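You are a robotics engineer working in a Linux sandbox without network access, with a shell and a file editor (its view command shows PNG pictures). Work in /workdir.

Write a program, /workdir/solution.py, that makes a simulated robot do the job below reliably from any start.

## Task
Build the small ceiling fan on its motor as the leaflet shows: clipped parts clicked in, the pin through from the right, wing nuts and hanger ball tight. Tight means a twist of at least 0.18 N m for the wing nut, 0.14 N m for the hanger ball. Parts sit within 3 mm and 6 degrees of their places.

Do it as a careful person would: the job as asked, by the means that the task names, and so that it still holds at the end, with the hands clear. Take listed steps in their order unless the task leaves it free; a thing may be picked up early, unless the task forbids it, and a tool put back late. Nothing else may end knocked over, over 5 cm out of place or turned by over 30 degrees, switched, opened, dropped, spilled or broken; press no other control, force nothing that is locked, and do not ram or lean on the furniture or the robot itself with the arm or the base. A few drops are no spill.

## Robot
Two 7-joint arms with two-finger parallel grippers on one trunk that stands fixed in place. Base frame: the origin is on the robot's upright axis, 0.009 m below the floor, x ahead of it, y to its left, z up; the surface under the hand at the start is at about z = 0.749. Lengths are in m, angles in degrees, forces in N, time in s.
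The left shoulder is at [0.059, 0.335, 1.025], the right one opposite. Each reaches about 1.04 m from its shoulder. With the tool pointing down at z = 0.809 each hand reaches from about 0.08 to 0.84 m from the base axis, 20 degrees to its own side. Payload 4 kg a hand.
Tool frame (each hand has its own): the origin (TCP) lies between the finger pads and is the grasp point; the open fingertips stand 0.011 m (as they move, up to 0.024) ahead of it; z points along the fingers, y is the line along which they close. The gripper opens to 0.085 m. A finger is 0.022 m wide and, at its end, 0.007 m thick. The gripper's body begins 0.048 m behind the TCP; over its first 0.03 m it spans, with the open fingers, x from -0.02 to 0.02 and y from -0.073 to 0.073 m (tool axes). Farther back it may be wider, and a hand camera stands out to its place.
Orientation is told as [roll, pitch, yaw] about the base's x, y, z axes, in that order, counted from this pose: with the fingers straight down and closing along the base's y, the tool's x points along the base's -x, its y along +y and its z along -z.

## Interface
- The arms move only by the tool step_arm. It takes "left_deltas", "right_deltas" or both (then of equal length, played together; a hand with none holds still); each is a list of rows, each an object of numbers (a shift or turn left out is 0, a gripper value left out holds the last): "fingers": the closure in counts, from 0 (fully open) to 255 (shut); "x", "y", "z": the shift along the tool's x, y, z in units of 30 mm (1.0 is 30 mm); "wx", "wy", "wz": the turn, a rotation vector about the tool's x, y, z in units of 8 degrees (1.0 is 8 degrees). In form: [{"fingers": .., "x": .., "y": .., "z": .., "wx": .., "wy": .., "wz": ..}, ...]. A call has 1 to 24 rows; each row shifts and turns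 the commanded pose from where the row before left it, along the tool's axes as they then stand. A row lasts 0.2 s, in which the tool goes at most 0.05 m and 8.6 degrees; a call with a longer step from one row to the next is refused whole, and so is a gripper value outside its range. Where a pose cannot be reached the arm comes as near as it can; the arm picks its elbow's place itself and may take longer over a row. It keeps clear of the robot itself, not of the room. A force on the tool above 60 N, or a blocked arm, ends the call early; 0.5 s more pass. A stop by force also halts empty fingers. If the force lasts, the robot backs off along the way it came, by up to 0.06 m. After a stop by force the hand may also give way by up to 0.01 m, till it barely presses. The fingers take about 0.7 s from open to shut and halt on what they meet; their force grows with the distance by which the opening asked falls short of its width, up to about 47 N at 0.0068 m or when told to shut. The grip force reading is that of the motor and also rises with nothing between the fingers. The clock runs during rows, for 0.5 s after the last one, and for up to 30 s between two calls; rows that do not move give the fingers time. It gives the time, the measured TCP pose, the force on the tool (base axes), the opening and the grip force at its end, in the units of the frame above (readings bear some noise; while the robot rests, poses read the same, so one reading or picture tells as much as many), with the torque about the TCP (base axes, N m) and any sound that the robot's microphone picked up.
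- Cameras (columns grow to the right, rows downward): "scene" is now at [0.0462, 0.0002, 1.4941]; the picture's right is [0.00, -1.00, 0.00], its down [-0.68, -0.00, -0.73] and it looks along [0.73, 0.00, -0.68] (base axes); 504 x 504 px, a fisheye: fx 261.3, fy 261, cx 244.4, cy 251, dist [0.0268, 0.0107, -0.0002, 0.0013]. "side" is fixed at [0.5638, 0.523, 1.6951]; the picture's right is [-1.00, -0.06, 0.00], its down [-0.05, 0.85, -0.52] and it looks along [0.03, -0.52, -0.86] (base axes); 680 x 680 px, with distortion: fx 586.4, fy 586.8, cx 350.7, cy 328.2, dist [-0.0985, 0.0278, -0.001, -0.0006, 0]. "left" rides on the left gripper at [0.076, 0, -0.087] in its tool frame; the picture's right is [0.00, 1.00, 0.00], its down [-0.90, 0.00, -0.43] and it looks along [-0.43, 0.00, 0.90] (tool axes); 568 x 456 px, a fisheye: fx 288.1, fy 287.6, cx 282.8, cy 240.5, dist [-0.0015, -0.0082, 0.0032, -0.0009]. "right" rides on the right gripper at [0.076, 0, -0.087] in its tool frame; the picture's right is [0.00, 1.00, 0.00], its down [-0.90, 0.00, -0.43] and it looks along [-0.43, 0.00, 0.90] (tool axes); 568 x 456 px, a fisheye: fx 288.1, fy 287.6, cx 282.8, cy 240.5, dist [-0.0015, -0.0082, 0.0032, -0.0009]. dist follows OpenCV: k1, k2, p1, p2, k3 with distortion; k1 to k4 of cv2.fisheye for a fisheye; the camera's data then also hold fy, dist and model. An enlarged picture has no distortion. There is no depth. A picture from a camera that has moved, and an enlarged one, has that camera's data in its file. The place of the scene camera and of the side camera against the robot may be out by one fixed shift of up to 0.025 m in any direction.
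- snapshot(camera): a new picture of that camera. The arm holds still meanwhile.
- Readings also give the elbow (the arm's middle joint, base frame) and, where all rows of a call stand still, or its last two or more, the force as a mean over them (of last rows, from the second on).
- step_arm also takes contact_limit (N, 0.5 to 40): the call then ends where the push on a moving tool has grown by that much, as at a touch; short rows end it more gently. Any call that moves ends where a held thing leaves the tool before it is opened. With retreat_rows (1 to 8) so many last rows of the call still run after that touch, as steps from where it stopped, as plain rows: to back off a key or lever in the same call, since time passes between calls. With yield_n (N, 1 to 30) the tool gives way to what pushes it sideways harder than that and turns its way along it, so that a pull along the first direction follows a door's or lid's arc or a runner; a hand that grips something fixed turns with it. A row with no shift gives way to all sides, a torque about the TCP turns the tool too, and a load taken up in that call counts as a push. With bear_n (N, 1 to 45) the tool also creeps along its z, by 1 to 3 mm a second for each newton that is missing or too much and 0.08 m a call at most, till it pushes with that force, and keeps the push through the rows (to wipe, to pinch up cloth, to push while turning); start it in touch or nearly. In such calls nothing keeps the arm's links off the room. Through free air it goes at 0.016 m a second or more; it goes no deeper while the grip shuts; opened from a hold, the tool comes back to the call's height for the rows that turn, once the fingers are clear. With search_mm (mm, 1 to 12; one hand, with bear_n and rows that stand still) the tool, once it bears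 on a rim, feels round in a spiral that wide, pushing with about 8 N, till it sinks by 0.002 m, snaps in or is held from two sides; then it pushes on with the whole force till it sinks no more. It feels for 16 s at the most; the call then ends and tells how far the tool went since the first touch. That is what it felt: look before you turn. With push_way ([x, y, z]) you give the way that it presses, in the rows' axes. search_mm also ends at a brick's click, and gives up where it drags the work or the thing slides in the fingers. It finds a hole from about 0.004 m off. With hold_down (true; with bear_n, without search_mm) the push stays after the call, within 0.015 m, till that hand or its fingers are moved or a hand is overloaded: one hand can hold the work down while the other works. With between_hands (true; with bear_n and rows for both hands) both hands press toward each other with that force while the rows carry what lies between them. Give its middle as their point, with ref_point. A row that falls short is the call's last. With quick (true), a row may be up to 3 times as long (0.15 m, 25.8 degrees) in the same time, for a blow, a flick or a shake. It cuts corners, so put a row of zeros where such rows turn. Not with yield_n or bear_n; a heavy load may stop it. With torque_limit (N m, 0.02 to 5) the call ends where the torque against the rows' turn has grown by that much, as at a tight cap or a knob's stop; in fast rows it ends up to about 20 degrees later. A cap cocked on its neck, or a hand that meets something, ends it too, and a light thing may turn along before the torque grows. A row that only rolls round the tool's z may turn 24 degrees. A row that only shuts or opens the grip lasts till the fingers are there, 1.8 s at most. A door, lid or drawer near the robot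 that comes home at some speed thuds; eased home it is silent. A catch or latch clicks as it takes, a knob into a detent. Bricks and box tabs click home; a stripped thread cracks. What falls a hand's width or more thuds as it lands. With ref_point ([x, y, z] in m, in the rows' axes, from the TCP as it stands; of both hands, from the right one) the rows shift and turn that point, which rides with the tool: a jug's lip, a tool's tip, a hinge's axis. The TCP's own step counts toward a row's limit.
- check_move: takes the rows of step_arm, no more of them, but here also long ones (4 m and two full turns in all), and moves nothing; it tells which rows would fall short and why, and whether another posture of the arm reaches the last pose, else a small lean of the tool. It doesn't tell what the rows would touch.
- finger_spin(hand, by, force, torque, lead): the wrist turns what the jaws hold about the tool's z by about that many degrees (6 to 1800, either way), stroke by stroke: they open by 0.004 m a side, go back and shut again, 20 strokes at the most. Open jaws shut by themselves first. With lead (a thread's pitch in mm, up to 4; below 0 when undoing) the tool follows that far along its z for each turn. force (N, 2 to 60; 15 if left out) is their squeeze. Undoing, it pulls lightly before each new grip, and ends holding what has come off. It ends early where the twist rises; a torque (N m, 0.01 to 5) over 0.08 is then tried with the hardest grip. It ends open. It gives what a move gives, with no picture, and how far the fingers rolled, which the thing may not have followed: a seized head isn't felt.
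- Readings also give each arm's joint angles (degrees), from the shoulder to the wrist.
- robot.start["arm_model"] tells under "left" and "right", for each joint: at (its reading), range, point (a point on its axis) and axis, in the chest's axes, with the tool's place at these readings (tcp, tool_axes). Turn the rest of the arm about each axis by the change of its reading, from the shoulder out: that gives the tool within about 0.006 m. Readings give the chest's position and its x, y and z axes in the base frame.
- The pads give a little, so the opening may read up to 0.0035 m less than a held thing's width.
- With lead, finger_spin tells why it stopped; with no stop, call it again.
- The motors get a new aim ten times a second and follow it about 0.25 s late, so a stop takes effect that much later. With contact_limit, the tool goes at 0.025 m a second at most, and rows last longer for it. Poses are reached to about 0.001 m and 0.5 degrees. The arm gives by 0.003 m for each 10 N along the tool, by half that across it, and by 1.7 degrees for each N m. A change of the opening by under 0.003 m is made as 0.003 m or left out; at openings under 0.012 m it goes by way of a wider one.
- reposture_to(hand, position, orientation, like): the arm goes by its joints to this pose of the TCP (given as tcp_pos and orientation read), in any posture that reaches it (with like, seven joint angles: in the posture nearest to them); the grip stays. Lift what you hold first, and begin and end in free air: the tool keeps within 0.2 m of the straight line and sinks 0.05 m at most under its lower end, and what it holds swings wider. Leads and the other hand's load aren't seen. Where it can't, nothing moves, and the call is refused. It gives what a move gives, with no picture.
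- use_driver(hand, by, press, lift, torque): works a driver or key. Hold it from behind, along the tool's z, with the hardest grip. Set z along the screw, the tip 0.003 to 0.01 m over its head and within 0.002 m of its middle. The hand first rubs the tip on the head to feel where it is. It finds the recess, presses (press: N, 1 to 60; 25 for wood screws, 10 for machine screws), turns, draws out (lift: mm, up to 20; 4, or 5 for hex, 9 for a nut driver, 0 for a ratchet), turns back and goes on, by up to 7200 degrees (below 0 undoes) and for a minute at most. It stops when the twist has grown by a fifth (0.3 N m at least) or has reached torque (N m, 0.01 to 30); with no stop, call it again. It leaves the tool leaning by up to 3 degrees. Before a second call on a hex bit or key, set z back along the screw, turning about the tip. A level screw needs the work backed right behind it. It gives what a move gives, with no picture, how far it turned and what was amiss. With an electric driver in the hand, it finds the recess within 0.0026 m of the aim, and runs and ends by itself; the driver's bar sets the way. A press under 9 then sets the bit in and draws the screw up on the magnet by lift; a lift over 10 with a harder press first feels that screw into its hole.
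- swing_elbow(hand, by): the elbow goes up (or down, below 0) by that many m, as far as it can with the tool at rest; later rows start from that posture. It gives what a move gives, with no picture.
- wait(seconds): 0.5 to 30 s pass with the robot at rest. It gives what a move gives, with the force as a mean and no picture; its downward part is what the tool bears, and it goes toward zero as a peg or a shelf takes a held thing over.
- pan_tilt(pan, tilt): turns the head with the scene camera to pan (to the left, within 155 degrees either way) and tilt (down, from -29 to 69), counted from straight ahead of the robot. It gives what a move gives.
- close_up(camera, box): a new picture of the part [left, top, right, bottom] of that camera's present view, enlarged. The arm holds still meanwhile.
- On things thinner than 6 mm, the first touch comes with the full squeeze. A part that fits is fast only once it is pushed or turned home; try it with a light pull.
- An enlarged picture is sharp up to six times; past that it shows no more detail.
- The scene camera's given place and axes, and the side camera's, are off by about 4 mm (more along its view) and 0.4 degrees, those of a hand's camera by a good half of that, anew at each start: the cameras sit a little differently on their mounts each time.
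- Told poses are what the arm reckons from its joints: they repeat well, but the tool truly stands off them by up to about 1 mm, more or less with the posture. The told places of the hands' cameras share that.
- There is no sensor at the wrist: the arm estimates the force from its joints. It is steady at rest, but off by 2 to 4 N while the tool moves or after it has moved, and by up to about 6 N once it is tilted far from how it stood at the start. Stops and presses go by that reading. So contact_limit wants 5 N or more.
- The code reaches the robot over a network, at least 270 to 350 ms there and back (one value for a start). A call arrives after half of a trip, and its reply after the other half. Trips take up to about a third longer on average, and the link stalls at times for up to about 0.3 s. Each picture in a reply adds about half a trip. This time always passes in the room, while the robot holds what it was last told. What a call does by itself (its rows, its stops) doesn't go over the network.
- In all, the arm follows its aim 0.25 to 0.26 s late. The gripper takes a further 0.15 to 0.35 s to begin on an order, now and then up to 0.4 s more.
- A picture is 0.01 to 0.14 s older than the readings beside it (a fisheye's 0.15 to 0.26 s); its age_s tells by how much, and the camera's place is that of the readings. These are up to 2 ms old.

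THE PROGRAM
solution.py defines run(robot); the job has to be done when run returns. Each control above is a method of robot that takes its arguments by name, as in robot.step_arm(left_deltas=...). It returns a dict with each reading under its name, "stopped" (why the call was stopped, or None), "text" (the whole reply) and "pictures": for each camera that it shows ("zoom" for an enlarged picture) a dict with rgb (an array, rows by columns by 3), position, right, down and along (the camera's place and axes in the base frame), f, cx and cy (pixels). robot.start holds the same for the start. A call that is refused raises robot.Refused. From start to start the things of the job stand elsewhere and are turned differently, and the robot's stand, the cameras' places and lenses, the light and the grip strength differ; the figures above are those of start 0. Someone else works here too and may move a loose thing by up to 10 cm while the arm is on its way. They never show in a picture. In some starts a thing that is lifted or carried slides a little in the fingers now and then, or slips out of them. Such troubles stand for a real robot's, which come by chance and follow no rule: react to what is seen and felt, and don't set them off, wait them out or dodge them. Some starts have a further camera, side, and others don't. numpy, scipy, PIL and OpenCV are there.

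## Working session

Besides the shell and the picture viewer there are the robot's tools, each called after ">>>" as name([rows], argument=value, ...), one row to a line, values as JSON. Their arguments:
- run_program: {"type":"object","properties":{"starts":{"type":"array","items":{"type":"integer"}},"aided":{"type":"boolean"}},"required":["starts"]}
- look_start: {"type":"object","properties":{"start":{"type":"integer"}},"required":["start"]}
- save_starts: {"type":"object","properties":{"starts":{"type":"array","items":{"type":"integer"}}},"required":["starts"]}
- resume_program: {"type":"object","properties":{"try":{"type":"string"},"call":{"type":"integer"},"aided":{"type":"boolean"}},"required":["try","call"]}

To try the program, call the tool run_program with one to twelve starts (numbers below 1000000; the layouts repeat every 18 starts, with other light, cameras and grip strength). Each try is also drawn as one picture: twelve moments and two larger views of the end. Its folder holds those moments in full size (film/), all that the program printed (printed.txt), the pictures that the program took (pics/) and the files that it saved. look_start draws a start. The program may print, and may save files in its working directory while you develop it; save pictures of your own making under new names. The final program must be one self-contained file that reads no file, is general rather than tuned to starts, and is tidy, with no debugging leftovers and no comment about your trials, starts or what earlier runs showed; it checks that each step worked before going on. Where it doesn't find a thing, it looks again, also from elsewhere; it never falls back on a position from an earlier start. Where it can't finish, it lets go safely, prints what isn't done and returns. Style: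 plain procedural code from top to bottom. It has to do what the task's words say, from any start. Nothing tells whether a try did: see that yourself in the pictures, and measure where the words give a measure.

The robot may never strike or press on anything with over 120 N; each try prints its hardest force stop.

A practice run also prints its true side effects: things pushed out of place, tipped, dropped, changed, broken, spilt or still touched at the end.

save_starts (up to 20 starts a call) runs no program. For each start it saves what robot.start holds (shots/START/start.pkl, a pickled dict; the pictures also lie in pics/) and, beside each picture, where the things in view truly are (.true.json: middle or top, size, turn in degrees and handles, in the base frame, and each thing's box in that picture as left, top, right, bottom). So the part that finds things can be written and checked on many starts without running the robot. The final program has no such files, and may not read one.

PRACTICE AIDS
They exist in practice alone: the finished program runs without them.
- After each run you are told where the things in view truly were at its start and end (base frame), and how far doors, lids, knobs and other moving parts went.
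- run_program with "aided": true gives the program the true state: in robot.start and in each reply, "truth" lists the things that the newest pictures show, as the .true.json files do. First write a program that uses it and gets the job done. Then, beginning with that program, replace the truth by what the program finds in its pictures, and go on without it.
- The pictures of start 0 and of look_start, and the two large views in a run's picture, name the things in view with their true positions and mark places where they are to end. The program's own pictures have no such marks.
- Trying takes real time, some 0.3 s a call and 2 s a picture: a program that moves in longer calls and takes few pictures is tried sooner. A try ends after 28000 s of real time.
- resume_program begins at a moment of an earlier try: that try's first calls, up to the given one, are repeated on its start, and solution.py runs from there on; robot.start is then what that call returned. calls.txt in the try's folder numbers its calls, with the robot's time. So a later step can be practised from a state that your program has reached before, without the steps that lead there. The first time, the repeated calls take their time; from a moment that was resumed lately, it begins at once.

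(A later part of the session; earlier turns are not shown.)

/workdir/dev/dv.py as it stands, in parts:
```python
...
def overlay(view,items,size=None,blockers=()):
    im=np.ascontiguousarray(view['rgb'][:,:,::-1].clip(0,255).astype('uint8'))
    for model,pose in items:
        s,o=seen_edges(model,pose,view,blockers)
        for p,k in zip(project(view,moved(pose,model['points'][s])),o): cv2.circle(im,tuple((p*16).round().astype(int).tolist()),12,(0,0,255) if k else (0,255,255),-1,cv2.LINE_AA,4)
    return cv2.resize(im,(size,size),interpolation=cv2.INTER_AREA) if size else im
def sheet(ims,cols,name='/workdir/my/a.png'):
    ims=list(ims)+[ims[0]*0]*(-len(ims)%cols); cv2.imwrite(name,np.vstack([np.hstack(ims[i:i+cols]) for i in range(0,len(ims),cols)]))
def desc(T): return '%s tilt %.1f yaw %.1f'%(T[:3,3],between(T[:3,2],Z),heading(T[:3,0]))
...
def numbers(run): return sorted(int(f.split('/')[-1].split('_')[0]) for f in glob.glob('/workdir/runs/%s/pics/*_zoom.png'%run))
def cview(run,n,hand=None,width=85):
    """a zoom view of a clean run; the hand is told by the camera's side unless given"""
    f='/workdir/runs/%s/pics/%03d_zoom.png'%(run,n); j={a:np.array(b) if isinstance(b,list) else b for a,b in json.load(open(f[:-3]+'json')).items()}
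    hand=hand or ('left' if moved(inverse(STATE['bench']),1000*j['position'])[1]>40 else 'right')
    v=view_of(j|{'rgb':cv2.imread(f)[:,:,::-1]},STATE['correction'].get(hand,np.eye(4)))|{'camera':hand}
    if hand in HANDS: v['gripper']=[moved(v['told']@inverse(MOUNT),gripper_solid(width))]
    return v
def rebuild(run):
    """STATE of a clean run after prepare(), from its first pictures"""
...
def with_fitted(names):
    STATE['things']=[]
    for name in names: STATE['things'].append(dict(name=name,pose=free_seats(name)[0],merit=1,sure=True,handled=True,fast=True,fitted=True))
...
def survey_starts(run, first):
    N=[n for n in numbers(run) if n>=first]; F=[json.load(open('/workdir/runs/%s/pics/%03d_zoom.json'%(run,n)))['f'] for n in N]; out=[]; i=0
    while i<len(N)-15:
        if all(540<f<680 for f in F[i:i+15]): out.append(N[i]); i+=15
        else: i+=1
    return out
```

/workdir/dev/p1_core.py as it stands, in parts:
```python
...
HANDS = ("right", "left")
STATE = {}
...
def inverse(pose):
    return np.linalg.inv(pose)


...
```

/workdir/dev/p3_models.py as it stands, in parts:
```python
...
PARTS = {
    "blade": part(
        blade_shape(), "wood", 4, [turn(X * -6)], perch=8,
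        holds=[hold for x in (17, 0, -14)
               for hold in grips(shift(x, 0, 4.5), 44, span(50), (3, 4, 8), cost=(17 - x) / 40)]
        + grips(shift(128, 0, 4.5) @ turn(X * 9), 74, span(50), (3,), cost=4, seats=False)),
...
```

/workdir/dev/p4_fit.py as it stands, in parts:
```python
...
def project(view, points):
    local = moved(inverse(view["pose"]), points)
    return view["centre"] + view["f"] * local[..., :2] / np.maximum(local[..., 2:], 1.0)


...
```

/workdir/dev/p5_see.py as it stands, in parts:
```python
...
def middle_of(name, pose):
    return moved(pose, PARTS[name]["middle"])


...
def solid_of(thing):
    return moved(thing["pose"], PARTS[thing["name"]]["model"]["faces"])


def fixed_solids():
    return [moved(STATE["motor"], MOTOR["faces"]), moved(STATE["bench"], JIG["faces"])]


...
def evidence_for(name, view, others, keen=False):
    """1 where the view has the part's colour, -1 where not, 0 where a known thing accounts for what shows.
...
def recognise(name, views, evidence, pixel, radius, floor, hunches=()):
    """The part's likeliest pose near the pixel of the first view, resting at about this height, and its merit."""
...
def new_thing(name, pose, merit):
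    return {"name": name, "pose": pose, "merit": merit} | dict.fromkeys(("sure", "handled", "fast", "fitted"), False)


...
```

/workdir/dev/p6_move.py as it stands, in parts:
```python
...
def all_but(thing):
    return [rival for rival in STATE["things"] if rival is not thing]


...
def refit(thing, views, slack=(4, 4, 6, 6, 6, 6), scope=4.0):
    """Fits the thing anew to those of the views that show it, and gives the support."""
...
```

View /workdir/my/a.png

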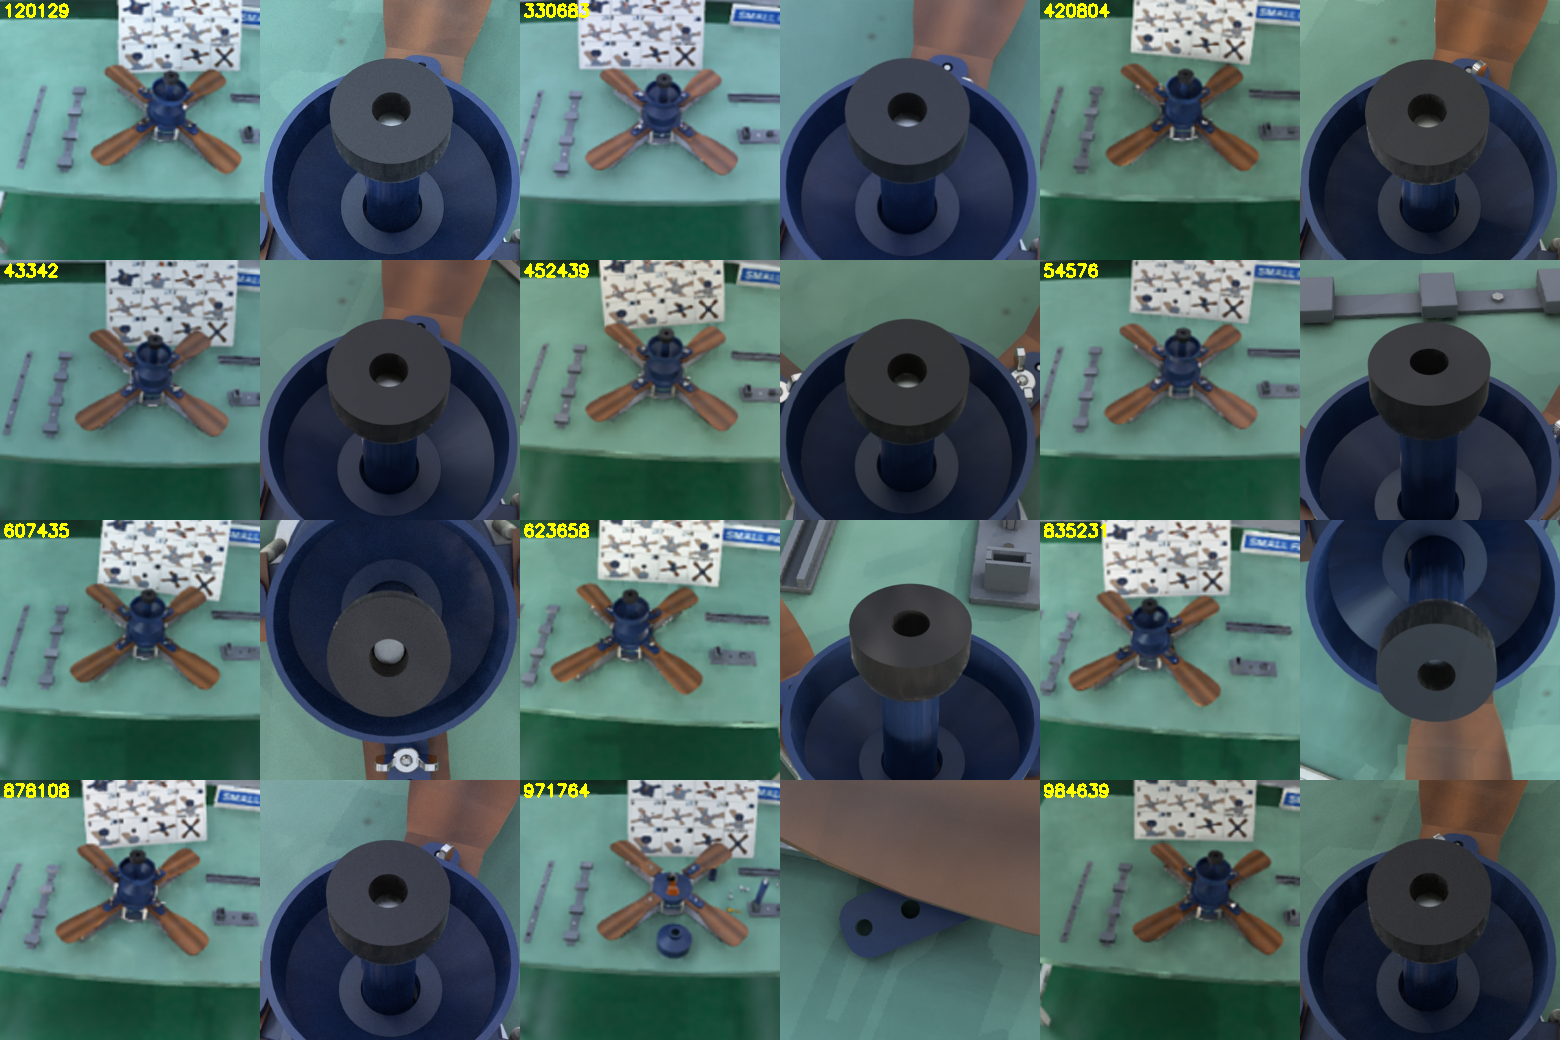

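```bash
cd /workdir; cat dev/zs.py; cat dev/near.py; cat dev/dv.py | head -150; ls runs/067_start43342 | head; head -5 runs/067_start43342/calls.txt | cut -c1-250; grep -nE "blocked|passed its limit" runs/067_start43342/calls.txt | cut -c1-400
```

```text
import sys, glob, re, cv2, numpy as np
run, a, b, cols, size = sys.argv[1], int(sys.argv[2]), int(sys.argv[3]), int(sys.argv[4]), int(sys.argv[5])
fs = sorted(((int(re.search(r'/(\d+)_zoom', f).group(1)), f) for f in glob.glob(f'/workdir/runs/{run}/pics/*_zoom.png')))
fs = [(n, f) for n, f in fs if a <= n <= b]
ims = []
for n, f in fs:
    im = cv2.resize(cv2.imread(f), (size, size), interpolation=cv2.INTER_AREA)
    cv2.putText(im, str(n), (3, 14), 0, 0.5, (0, 255, 255), 1)
    ims.append(im)
while len(ims) % cols: ims.append(np.zeros_like(ims[0]))
cv2.imwrite('/workdir/my/a.png', np.vstack([np.hstack(ims[i:i+cols]) for i in range(0, len(ims), cols)]))
print(len(fs))
"""near.py RUN x y z radius cols size [max] : sheet of zoom pictures that show the point (mm), cropped round it"""
import sys, glob, json, cv2, numpy as np
run = sys.argv[1]; P = np.array(list(map(float, sys.argv[2:5]))); R = float(sys.argv[5]); cols, size = int(sys.argv[6]), int(sys.argv[7]); mx = int(sys.argv[8]); first = int(sys.argv[9]) if len(sys.argv) > 9 else 0
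ims = []
for f in sorted(glob.glob(f'/workdir/runs/{run}/pics/*_zoom.json'), key=lambda f: int(f.split('/')[-1].split('_')[0])):
    n = int(f.split('/')[-1].split('_')[0])
    if n < first: continue
    j = json.load(open(f)); d = P - 1000 * np.array(j['position']); l = np.array([d @ j['right'], d @ j['down'], d @ j['along']])
    if l[2] < 10: continue
    p = np.array([j['cx'], j['cy']]) + j['f'] * l[:2] / l[2]
    if not (10 < p.min() and p.max() < 558): continue
    ims.append((n, f, p, j['f'] * R / l[2]))
print(len(ims), [i[0] for i in ims])
ims = [ims[int(k)] for k in np.linspace(0, len(ims) - 1, min(mx, len(ims)))]
out = []
for n, f, p, r in ims:
    s = size / 2 / r
    im = cv2.warpAffine(cv2.imread(f[:-4] + 'png'), np.array([[s, 0, size / 2 - s * p[0]], [0, s, size / 2 - s * p[1]]]), (size, size), flags=cv2.INTER_CUBIC)
    cv2.putText(im, str(n), (3, 14), 0, 0.5, (0, 255, 255), 1); out.append(im)
while len(out) % cols: out.append(out[0] * 0)
cv2.imwrite('/workdir/my/a.png', np.vstack([np.hstack(out[i:i + cols]) for i in range(0, len(out), cols)]))
import sys,glob,pickle,time
for f in sorted(glob.glob('/workdir/dev/p[0-9]*.py')): exec(compile(open(f).read(),f,'exec'))
np.set_printoptions(suppress=True,precision=2,linewidth=200)
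def overlay(view,items,size=None,blockers=()):
    im=np.ascontiguousarray(view['rgb'][:,:,::-1].clip(0,255).astype('uint8'))
    for model,pose in items:
        s,o=seen_edges(model,pose,view,blockers)
        for p,k in zip(project(view,moved(pose,model['points'][s])),o): cv2.circle(im,tuple((p*16).round().astype(int).tolist()),12,(0,0,255) if k else (0,255,255),-1,cv2.LINE_AA,4)
    return cv2.resize(im,(size,size),interpolation=cv2.INTER_AREA) if size else im
def sheet(ims,cols,name='/workdir/my/a.png'):
    ims=list(ims)+[ims[0]*0]*(-len(ims)%cols); cv2.imwrite(name,np.vstack([np.hstack(ims[i:i+cols]) for i in range(0,len(ims),cols)]))
def desc(T): return '%s tilt %.1f yaw %.1f'%(T[:3,3],between(T[:3,2],Z),heading(T[:3,0]))
def fit_dims(make,dims,groups,spreads=(1.0,.6,.4,.25,.2,.15),vs=0.3,prior=2.0):
    """groups: list of [pose, views, slack(, blockers)]; per-view shifts allowed (sigma vs)."""
    dims=np.array(dims,float); nd=len(dims); nv=sum(len(g[1]) for g in groups); n=nd+6*len(groups)+3*nv; x=np.zeros(n)
    K=np.diag(1/np.r_[np.full(nd,prior),np.concatenate([np.r_[g[2][:3],np.radians(g[2][3:])] for g in groups]),np.full(3*nv,vs)]**2)
    for sp in np.repeat(spreads,3):
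        m=make(*dims); D=[]
        for i in range(nd):
            for e in (1e-3,-1e-3,2e-4,-2e-4):
                q=make(*(dims+e*np.eye(nd)[i]))['points']
                if q.shape==m['points'].shape and abs(q-m['points']).max()<.05: D.append((q-m['points'])/e); break
            else: D.append(m['points']*0)
        D=np.array(D); A=K.copy(); b=-K@x; k=0; sc=[]
        for gi,g in enumerate(groups):
            for v in g[1]:
                o=nd+6*len(groups)+3*k; k+=1; T=shift(*x[o:o+3])@g[0]; bl=g[3] if len(g)>3 else ()
                e=find_edges(m,T,v,2.5*sp,bl)
                if not e: continue
                s,_=seen_edges(m,T,v,bl); er,w,sl,P=edge_errors(e,T,sp); J=np.zeros((len(er),n)); sc.append(w.mean())
                J[:,:nd]=np.einsum('dni,ni->nd',D[:,s],sl@T[:3,:3]); J[:,nd+6*gi:nd+6*gi+6]=np.c_[sl,np.cross(P-T[:3,3],sl)]; J[:,o:o+3]=sl
                W=J.T*w/(.3+2*sp)**2; A+=W@J; b+=W@er
        d=np.linalg.solve(A,b); x+=d; dims+=d[:nd]
        for gi,g in enumerate(groups):
            q=d[nd+6*gi:nd+6*gi+6]; g[0]=g[0].copy(); g[0][:3,:3]=turn(np.degrees(q[3:]))[:3,:3]@g[0][:3,:3]; g[0][:3,3]+=q[:3]
    print('dims',dims,'score %.2f'%np.mean(sc),'shift rms %.2f'%x[-3*nv:].std(),desc(groups[0][0]))
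    return make(*dims),dims
def load(n):
    D=pickle.load(open(glob.glob('/workdir/runs/0[01][09]_start%d/data.pkl'%n)[0],'rb'))
    return D
def fl(v): return v|{'rgb':v['rgb'].astype(np.float32)}
def pic(v,size=None):
    im=np.ascontiguousarray(v['rgb'][:,:,::-1].clip(0,255).astype('uint8'))
    return cv2.resize(im,(size,size),interpolation=cv2.INTER_AREA) if size else im
SETS=[0,1,2,3,4,5,6,8,10,12,14,17]
def prep(v):
    v=fl(v); v['camera']=v.get('hand','scene')
    v['gripper']=[moved(v['tool'],np.concatenate([box(a,b,s*c,s*d,e,f) for a,b,c,d,e,f in gripper_boxes(v['opening'])[:5] for s in (1,-1)]))] if 'tool' in v else []
    return v
def setup(n):
    D=load(n); STATE['greens']={}; STATE['failures']=0; STATE['motor']=D['M']['right']; STATE['bench']=STATE['motor']@shift(0,0,-53)
    for h in HANDS: colour_masks(prep(D['cal'][h][0]))
    return D
TN={'small blade':'blade','blade clamp':'clamp','short downrod':'downrod','clevis pin':'pin','yoke cover':'yoke cover','ceiling canopy':'canopy','wing nut':'wing nut'}
def check(things,truth):
    out=[]
    for t in things:
        c=[1000*np.array(q['centre'])-middle_of(t['name'],t['pose']) for q in truth if TN.get(q['name'])==t['name']]
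        e=min(np.linalg.norm(x[:2]) for x in c) if c else -1
        out.append('%s %.2f/%.0f%s'%(t['name'].split()[-1],t['merit'],e,'!!!' if e>10 else ''))
    print(len(things),' '.join(out))
def why(t,place,ways=None):
    name=t['name']; H=PARTS[name]['grips']; P=place@H['pose']; pts=np.concatenate([obstacles(all_but(t)),cloud_of(name,place)]); R=[]; cnt=[0,0,0]
    for i,p in enumerate(P):
        l=lift_off_bench(p,H['width'][i]); lean=between(p[:3,2],-Z)
        if l>1.5 or lean>68: continue
        cnt[0]+=1; st=[float(strain(h,p)) for h in HANDS]
        if min(st)==np.inf: continue
        cnt[1]+=1; p=shift(0,0,l)@p; q=pts[np.linalg.norm(pts-p[:3,3],axis=1)<250]; a=best_access(q,p,H['span'][i],ways or [Z,-p[:3,2]])
        loc=moved(inverse(p),q); loc[:,1]=abs(loc[:,1]); B=gripper_boxes(H['span'][i]+7); hit=np.all((loc[:,None]>B[:,0::2]-.3)&(loc[:,None]<B[:,1::2]+.3),2)
        R.append((round(a[0],1),round(lean),np.round(st,1).tolist(),np.flatnonzero(hit.any(0)).tolist(),moved(inverse(STATE['bench']),q[hit.any(1)][:1]).round().tolist()))
    print('  why',name,desc(inverse(STATE['bench'])@place),cnt,sum(r[0]<99 for r in R),[str(r).replace('np.float64','') for r in sorted(R)[:3]])
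import json
def runview(run,k,C=np.eye(4),hand='right'):
    f=sorted(glob.glob('/workdir/runs/%s*/pics/*zoom.png'%run))[k] if isinstance(k,int) else glob.glob('/workdir/runs/%s*/pics/%s_zoom.png'%(run,k))[0]
    j=json.load(open(f[:-3]+'json')); j={a:np.array(b) if isinstance(b,list) else b for a,b in j.items()}
    return view_of(j|{'rgb':cv2.imread(f)[:,:,::-1]},C)|{'camera':hand}
def ck(run,call=None):
    fs=sorted(glob.glob('/workdir/runs/%s*/ck_%s_*.pkl'%(run,call or '*')),key=lambda f:int(f.split('_')[-2])); s,d=pickle.load(open(fs[-1],'rb')); STATE.update(s); return d
def note(*a): print(*a)
def keep(*a): pass
def topview(extra=(),size=520,half=330):
    im=np.full((size,size,3),230,np.uint8); B=inverse(STATE['bench']); items=[(moved(STATE['bench'],JIG['faces']),(150,150,150)),(moved(STATE['motor'],MOTOR['faces']),(180,90,40)),(moved(STATE['leaflet'],LEAFLET['faces']),(255,255,255))]
    C={'wood':(60,110,170),'blue':(200,80,30),'black':(20,20,20),'orange':(0,120,255),'brass':(0,200,220),'steel':(0,0,255)}
    items+=[(solid_of(t),C[PARTS[t['name']]['colour']]) for t in STATE['things']]+[(e,(0,160,0)) for e in extra]
    F=[(f[:,2].max(),f,c) for s,c in items for f in moved(B,s)]
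    for z,f,c in sorted(F,key=lambda x:x[0]): cv2.fillConvexPoly(im,np.round((size/2-f[:,1::-1]*size/2/half)*16).astype(np.int32),tuple(int(v*(0.7+0.3*min(z,80)/80)) for v in c),cv2.LINE_AA,4)
    return im
def views_at(run,*calls):
    """the zoom views taken at these calls; loads the last checkpoint before the first"""
    d='/workdir/runs/'+run; cs=[int(l.split()[0]) for l in open(d+'/calls.txt') if 'close_up' in l]; fs=sorted(glob.glob(d+'/pics/*zoom.png'),key=lambda f:int(f.split('/')[-1].split('_')[0]))
    k=max((f for f in glob.glob(d+'/ck_*.pkl') if int(f.split('_')[-2])<calls[0]),key=lambda f:int(f.split('_')[-2])); STATE.update(pickle.load(open(k,'rb'))[0]); V=[]
    cs=cs[len(cs)-len(fs):]
    for c in calls:
        f=fs[cs.index(c)]; j={a:np.array(b) if isinstance(b,list) else b for a,b in json.load(open(f[:-3]+'json')).items()}
        h=j.get('of') or j.get('camera'); h=h if h in HANDS else min(STATE['hands'],key=lambda h:np.linalg.norm(1000*j['position']-shoulder(h)))
        V.append(view_of(j|{'rgb':cv2.imread(f)[:,:,::-1]},STATE['correction'][h])|{'camera':h})
    return V
def closeups(run,a,b): return [c for l in open('/workdir/runs/'+run+'/calls.txt') if 'close_up' in l and a<=(c:=int(l.split()[0]))<=b]
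def numbers(run): return sorted(int(f.split('/')[-1].split('_')[0]) for f in glob.glob('/workdir/runs/%s/pics/*_zoom.png'%run))
def cview(run,n,hand=None,width=85):
    """a zoom view of a clean run; the hand is told by the camera's side unless given"""
    f='/workdir/runs/%s/pics/%03d_zoom.png'%(run,n); j={a:np.array(b) if isinstance(b,list) else b for a,b in json.load(open(f[:-3]+'json')).items()}
    hand=hand or ('left' if moved(inverse(STATE['bench']),1000*j['position'])[1]>40 else 'right')
    v=view_of(j|{'rgb':cv2.imread(f)[:,:,::-1]},STATE['correction'].get(hand,np.eye(4)))|{'camera':hand}
    if hand in HANDS: v['gripper']=[moved(v['told']@inverse(MOUNT),gripper_solid(width))]
    return v
def rebuild(run):
    """STATE of a clean run after prepare(), from its first pictures"""
    import os
    c='/workdir/my/state_%s.pkl'%run
    if os.path.exists(c): STATE.update(pickle.load(open(c,'rb'))); return
    STATE.update(things=[],load=None,hands=list(HANDS),failures=0,tried=[],greens={},correction={h:np.eye(4) for h in HANDS},random=np.random.default_rng(0))
    N=numbers(run); k=0
    while True:
        head=cview(run,N[k],'scene%d'%k); k+=1; m,s=match_motor(head,795)
        if s>.45: break
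    set_motor(m); M=[]
    for h in HANDS[::-1]:
        V=[cview(run,n,h) for n in N[k:k+4]]; k+=4
        m,_=max((match_motor(V[0],z) for z in STATE['motor'][2,3]+np.array(span(30))),key=second); m,_=fit(MOTOR,m,V[:1],[9,9,20,.3,.3,5],4)
        m,STATE['correction'][h],s=calibrate(V,m); M.append(m); print(h,s,desc(m))
    set_motor(np.mean(M,0)); STATE['leaflet']=match_leaflet(head)
    STATE['leaflet'],_=fit(LEAFLET,STATE['leaflet']@shift(-5),[cview(run,n) for n in N[k:k+15]],[15,15,.01,.01,.01,3],20)
    pickle.dump(dict(STATE),open(c,'wb'))
def survey_views(run,first):
    N=numbers(run); k=N.index(first); return [cview(run,n,'left' if i<9 else 'right') for i,n in enumerate(N[k:k+15])]
def with_fitted(names):
    STATE['things']=[]
    for name in names: STATE['things'].append(dict(name=name,pose=free_seats(name)[0],merit=1,sure=True,handled=True,fast=True,fitted=True))
def close_pairs(run,first):
    """pairs of consecutive close looks at a small thing, with the point that they aim at"""
    out=[]; N=[n for n in numbers(run) if n>=first]; J=[json.load(open('/workdir/runs/%s/pics/%03d_zoom.json'%(run,n))) for n in N]; i=0
    def ray(j): return 1000*np.array(j['position']),unit(np.array(j['along'])+(284-j['cx'])/j['f']*np.array(j['right'])+(284-j['cy'])/j['f']*np.array(j['down']))
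    while i<len(N)-1:
        if J[i]['f']>1500 and J[i+1]['f']>1500:
            (a,u),(b,v)=ray(J[i]),ray(J[i+1]); s,t=np.linalg.lstsq(np.c_[u,-v],b-a,rcond=None)[0]
            if np.linalg.norm(a+s*u-b-t*v)<10 and abs(s-249)<25: out.append((N[i],N[i+1],(a+s*u+b+t*v)/2)); i+=1
        i+=1
    return out
def survey_starts(run, first):
    N=[n for n in numbers(run) if n>=first]; F=[json.load(open('/workdir/runs/%s/pics/%03d_zoom.json'%(run,n)))['f'] for n in N]; out=[]; i=0
    while i<len(N)-15:
        if all(540<f<680 for f in F[i:i+15]): out.append(N[i]); i+=15
        else: i+=1
    return out
calls.txt
film
film.png
pics
printed.txt
solution.py
1 5.6 s step_arm
2 9.8 s step_arm
3 11.1 s step_arm
4 16.8 s step_arm
5 21.0 s step_arm
```

```bash
cd /workdir; cat runs/067_start43342/printed.txt; awk '{$1="";$2="";print}' runs/067_start43342/calls.txt | sort | uniq -c | sort -rn | head; ./P <<'E'
from dv import *
for r in ('067_start43342','067_start984639','067_start971764'):
    N=numbers(r); print(r,len(N),N[-1],survey_starts(r,0))
E
ls runs/067_start43342/pics | wc -l; ls runs/067_start43342/film
```

```text
Setback: the terminal block has moved.
Setback: the terminal block is not where it was.
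Setback: the blade had to be drawn out first.
Setback: the blade had to be drawn out first.
Setback: the blade has slipped out.
Setback: the blade had to be drawn out first.
Setback: stopped in row 4 (right hand): the arm was blocked; the commanded pose is now the measured one.
Setback: stopped in row 5 (right hand): the force on the tool passed its limit at 65 N (the readings are from after the stop); the commanded pose is now the measured one.
Setback: the hanger ball has slipped out.
The fan is built.
   1423   s step_arm
    335   s close_up
    334   s wait
      7   s reposture_to
      1   s pan_tilt
067_start43342 335 2177 [49, 182, 728, 822, 1950]
067_start984639 425 2493 [48, 365, 1525, 1628, 1696, 1791, 1856, 1922, 1986, 2053, 2121, 2186]
067_start971764 204 1117 [48, 703, 806, 914, 1032]
678
00_0s.png
01_74s.png
02_170s.png
03_373s.png
04_773s.png
05_1092s.png
06_1350s.png
07_1849s.png
08_2532s.png
09_3115s.png
10_3640s.png
11_4110s.png
```

View /workdir/runs/067_start43342/film.png

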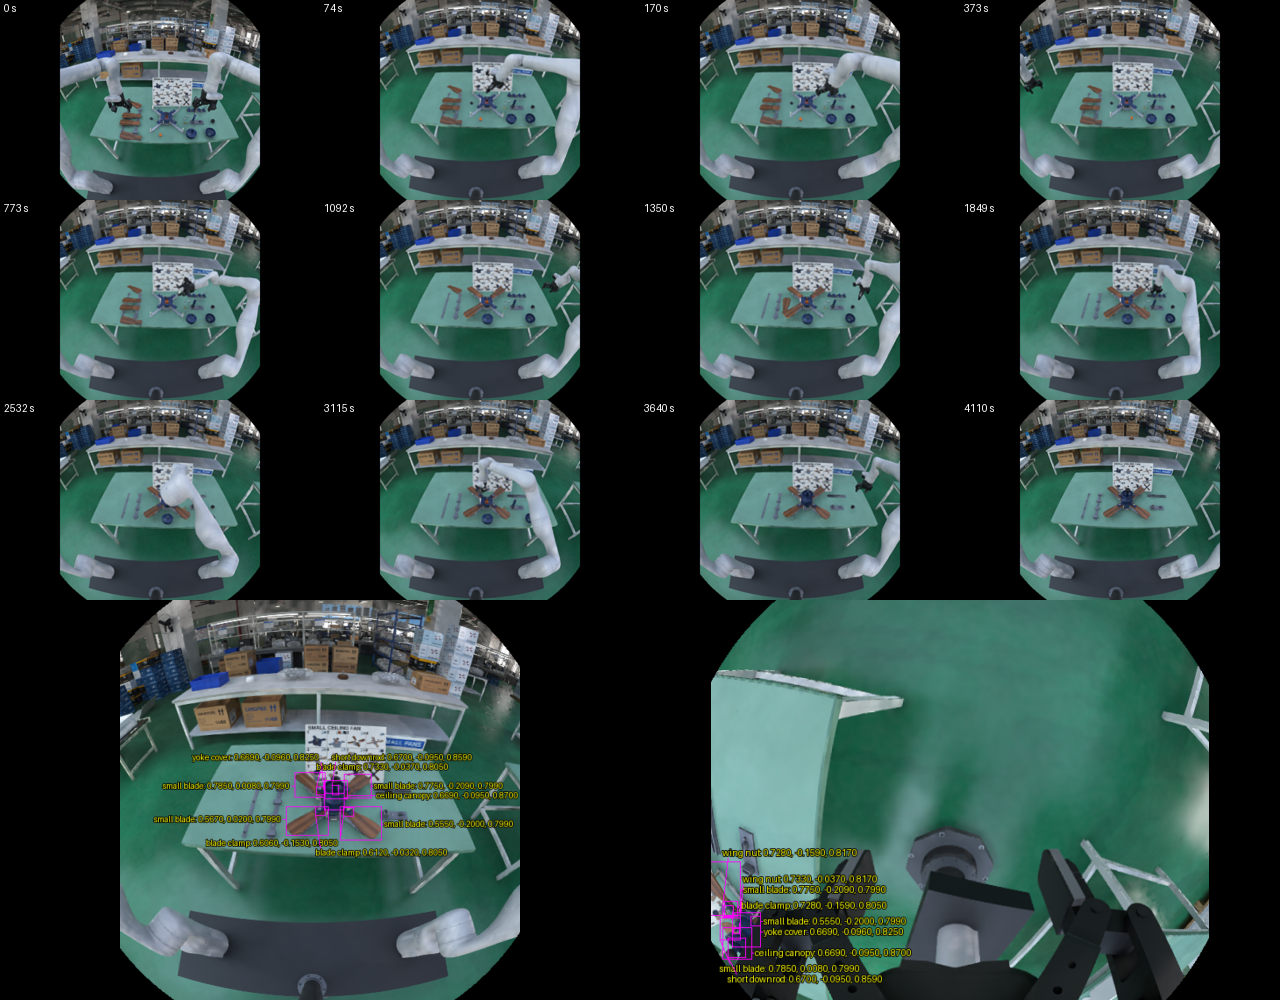

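```bash
cd /workdir; python3 dev/zs.py 067_start43342 870 1950 15 110
```

```text
154
```

View /workdir/my/a.png

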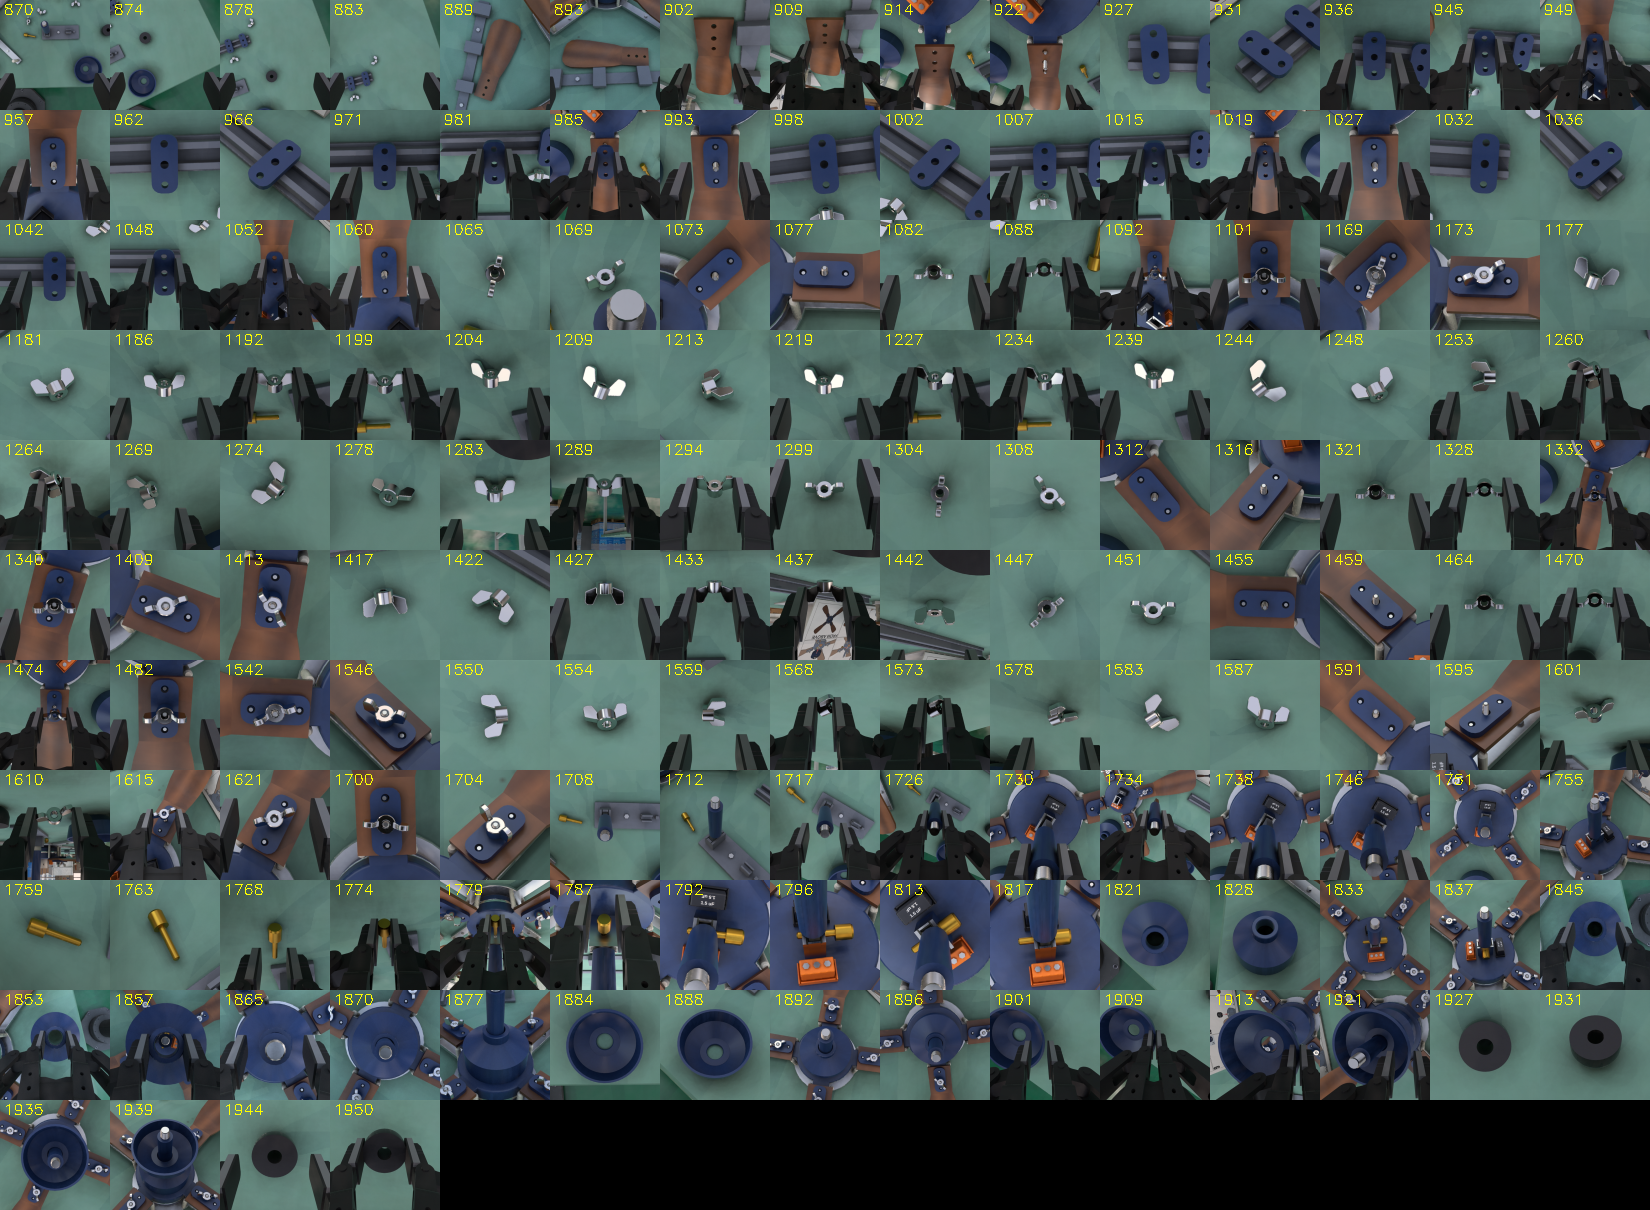

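```bash
cd /workdir; cmp solution.py bak/067/solution.py && echo same; python3 dev/zs.py 067_start43342 560 830 12 130
```

```text
same
43
```

View /workdir/my/a.png

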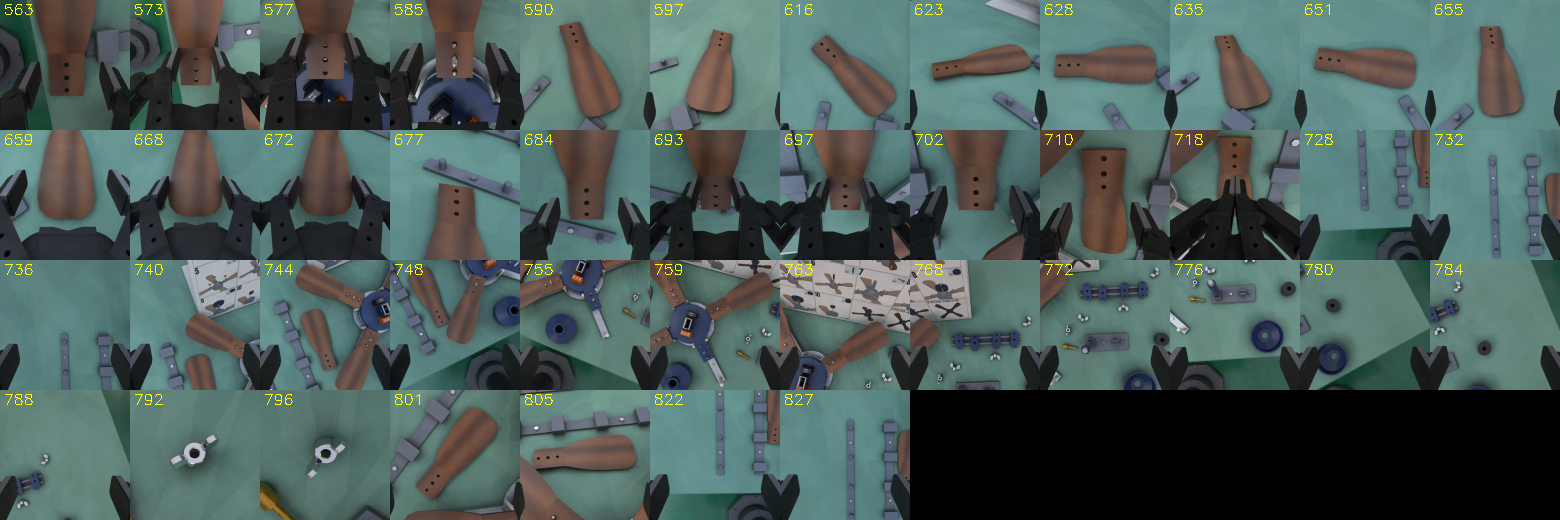

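```bash
cd /workdir; ./P <<'E'
from dv import *
r='067_start43342'
L=[l.split() for l in open('/workdir/runs/%s/calls.txt'%r)]
N=numbers(r); k=0; seq=[]; t0=0
for l in L:
    t=float(l[1]); 
    if l[3]=='close_up':
        if N[k]>=805 and len(seq)<20 and len(seq)>3: print(N[k],l[0],' '.join(seq))
        k+=1; seq=[]
    elif l[3]!='wait': seq.append(('R' if l[3]=='reposture_to' else '')+'%.1f'%(t-t0))
    t0=t
E
```

```text
822 762 35.8 1.8 1.3 5.6 1.2 1.8 1.3 1.6 1.3 1.4 2.8 1.6 4.4 2.1 1.2
862 801 6.7 2.7 2.1 5.1 1.2
889 827 34.4 1.2 5.5 1.2
902 840 6.3 1.2 1.2 5.8 4.4 1.5 1.8
909 847 1.2 1.8 1.0 2.1 1.3
922 859 1.3 1.1 1.0 1.7 1.5 1.3
945 882 1.4 1.2 1.0 1.6 1.1 1.6 1.3
957 894 1.3 1.0 1.1 1.6 1.5 1.4
981 917 2.0 1.8 1.0 1.7 1.1 1.6 1.3
993 929 1.3 1.0 1.0 1.6 1.4 1.5
1015 951 1.2 1.0 1.2 1.6 1.6 1.2
1027 963 1.3 1.0 1.0 1.6 1.6 1.3
1048 983 1.3 1.5 1.6 1.3
1060 995 1.2 1.1 1.0 1.6 1.5 1.6
1088 1023 1.2 1.5 1.7 1.3
1101 1036 1.5 1.1 1.1 1.4 1.0 1.6 1.5
1192 1125 1.4 1.6 1.6 1.3
1199 1132 3.9 2.0 1.1 3.7 1.7
1227 1159 1.4 1.1 1.0 1.7 2.7 1.2
1234 1166 6.1 1.7 1.1 5.3 1.9
1260 1192 1.4 1.0 1.6 1.6 1.3
1289 1221 1.4 1.5 2.1 1.3
1328 1259 1.3 1.5 1.1 1.6 1.3
1340 1271 1.3 1.0 1.1 1.0 1.9 1.4
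1433 1362 1.2 1.6 1.5 1.2
1470 1399 1.3 1.5 2.0 1.3
1482 1411 1.3 1.0 1.2 1.1 1.4 1.3
1568 1495 1.3 1.2 1.6 1.1 1.6 1.3
1601 1528 6.6 1.6 1.7 2.1
1610 1537 1.2 1.1 1.0 1.6 1.1 1.6 1.2
1621 1548 1.4 1.1 1.5 1.2
1726 1651 1.3 1.0 1.1 1.5 1.7 1.5
1746 1671 1.3 1.0 1.0 2.2 1.7 1.6
1774 1699 1.2 1.6 1.4 1.5
1787 1712 1.4 1.1 1.1 1.9 1.4 1.6
1813 1738 4.6 2.0 1.5 1.5 1.1 1.0 1.5 1.0 1.2 1.0 1.3 1.8 4.8 2.1 1.2
1828 1753 3.1 3.8 R3.3 3.9 1.3
1845 1769 6.1 2.0 6.5 1.7 2.4 1.4
1853 1777 1.2 1.1 1.0 1.6 2.1 1.3
1865 1789 1.4 1.0 1.1 6.0 1.4 1.4
1877 1801 4.2 4.3 R3.4 4.3 1.3
1884 1808 17.9 1.4 2.1 3.5 1.2
1909 1833 1.2 1.1 1.0 1.5 1.7 1.3
1921 1845 1.3 1.1 1.2 3.7 1.4 1.5
1950 1873 1.2 1.6 1.9 1.2
1958 1881 2.7 1.1 5.0 1.3 4.1 1.2
1998 1921 5.8 2.9 1.2 6.0 2.9 1.3
2032 1955 7.2 1.6 1.6 1.5
2039 1962 1.3 1.6 1.0 2.4 1.2
2087 2009 1.2 1.5 1.1 2.1 1.2
2097 2019 1.3 1.4 1.4 1.3
```

```bash
cd /workdir; python3 dev/zs.py 067_start984639 1470 1630 10 160
```

```text
35
```

View /workdir/my/a.png

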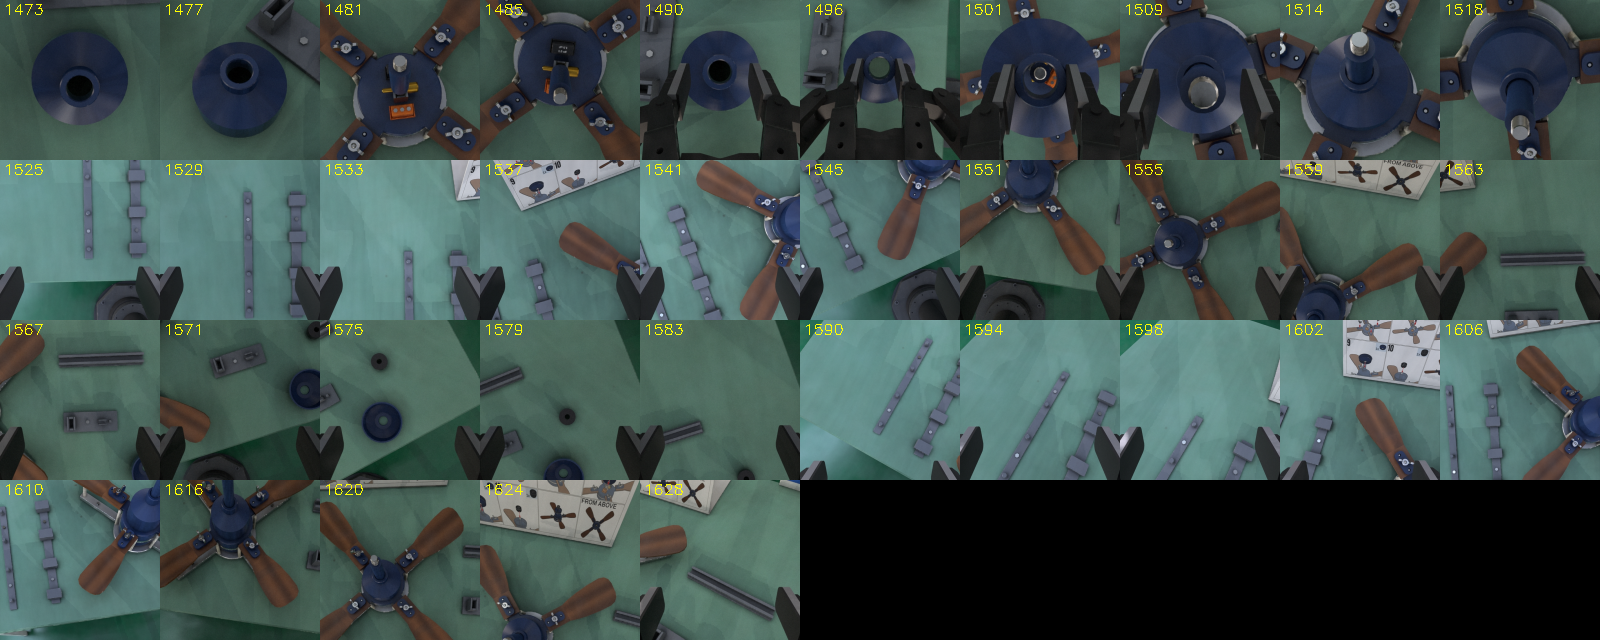

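```bash
cd /workdir; ./P <<'E'
from dv import *
r='067_start984639'; rebuild(r)
with_fitted(['terminal block','capacitor']+['blade']*4+['clamp']*4+['wing nut']*4+['downrod','pin'])
t=new_thing('yoke cover',STATE['motor'].copy(),1); STATE['things'].append(t)
ims=[]
for hand in HANDS:
  V=[cview(r,n,hand) for n in (1514,1518)]
  t['pose']=STATE['motor'].copy(); s=refit(t,V,scope=2); print(hand,s,desc(inverse(STATE['motor'])@t['pose']))
  ev=evidence_for('yoke cover',V[0],all_but(t))*0
  p,m=recognise('yoke cover',V,ev,project(V[0],middle_of('yoke cover',STATE['motor'])),12,STATE['motor'][2,3],[STATE['motor']]); t['pose']=p; s=refit(t,V,scope=2)
  print('  ',m,s,desc(inverse(STATE['motor'])@t['pose']))
  if hand=='right': ims+=[overlay(v,[(PARTS['yoke cover']['model'],t['pose'])],560,fixed_solids()+[solid_of(q) for q in all_but(t)]) for v in V]
v=cview(r,1509,'right',48); t['pose']=STATE['motor'].copy(); print(refit(t,[v],(1.5,1.5,1,2,2,3),3),desc(inverse(STATE['motor'])@t['pose'])); ims.append(overlay(v,[(PARTS['yoke cover']['model'],t['pose'])],560))
sheet(ims,3)
E
```

```text
left 0.5377548939354453 [ 664.48 -144.1   790.85] tilt 0.1 yaw -5.7
right 0.47644124637632723 [ 664.09 -144.68  791.03] tilt 0.1 yaw -5.6
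right 0.23717160643807814 [-0.07  0.51  0.12] tilt 0.0 yaw 0.2
   0.2080530335504543 0.23823489856504776 [-0.08  0.52  0.12] tilt 0.0 yaw 0.8
left 0.13758225057846793 [3.23 0.56 1.46] tilt 0.4 yaw -0.3
   0.13120470602822903 0.14075645817495885 [3.32 0.58 1.53] tilt 0.4 yaw 0.2
0.25824163692173513 [-0.15  0.22  0.14] tilt 0.5 yaw -0.0
```

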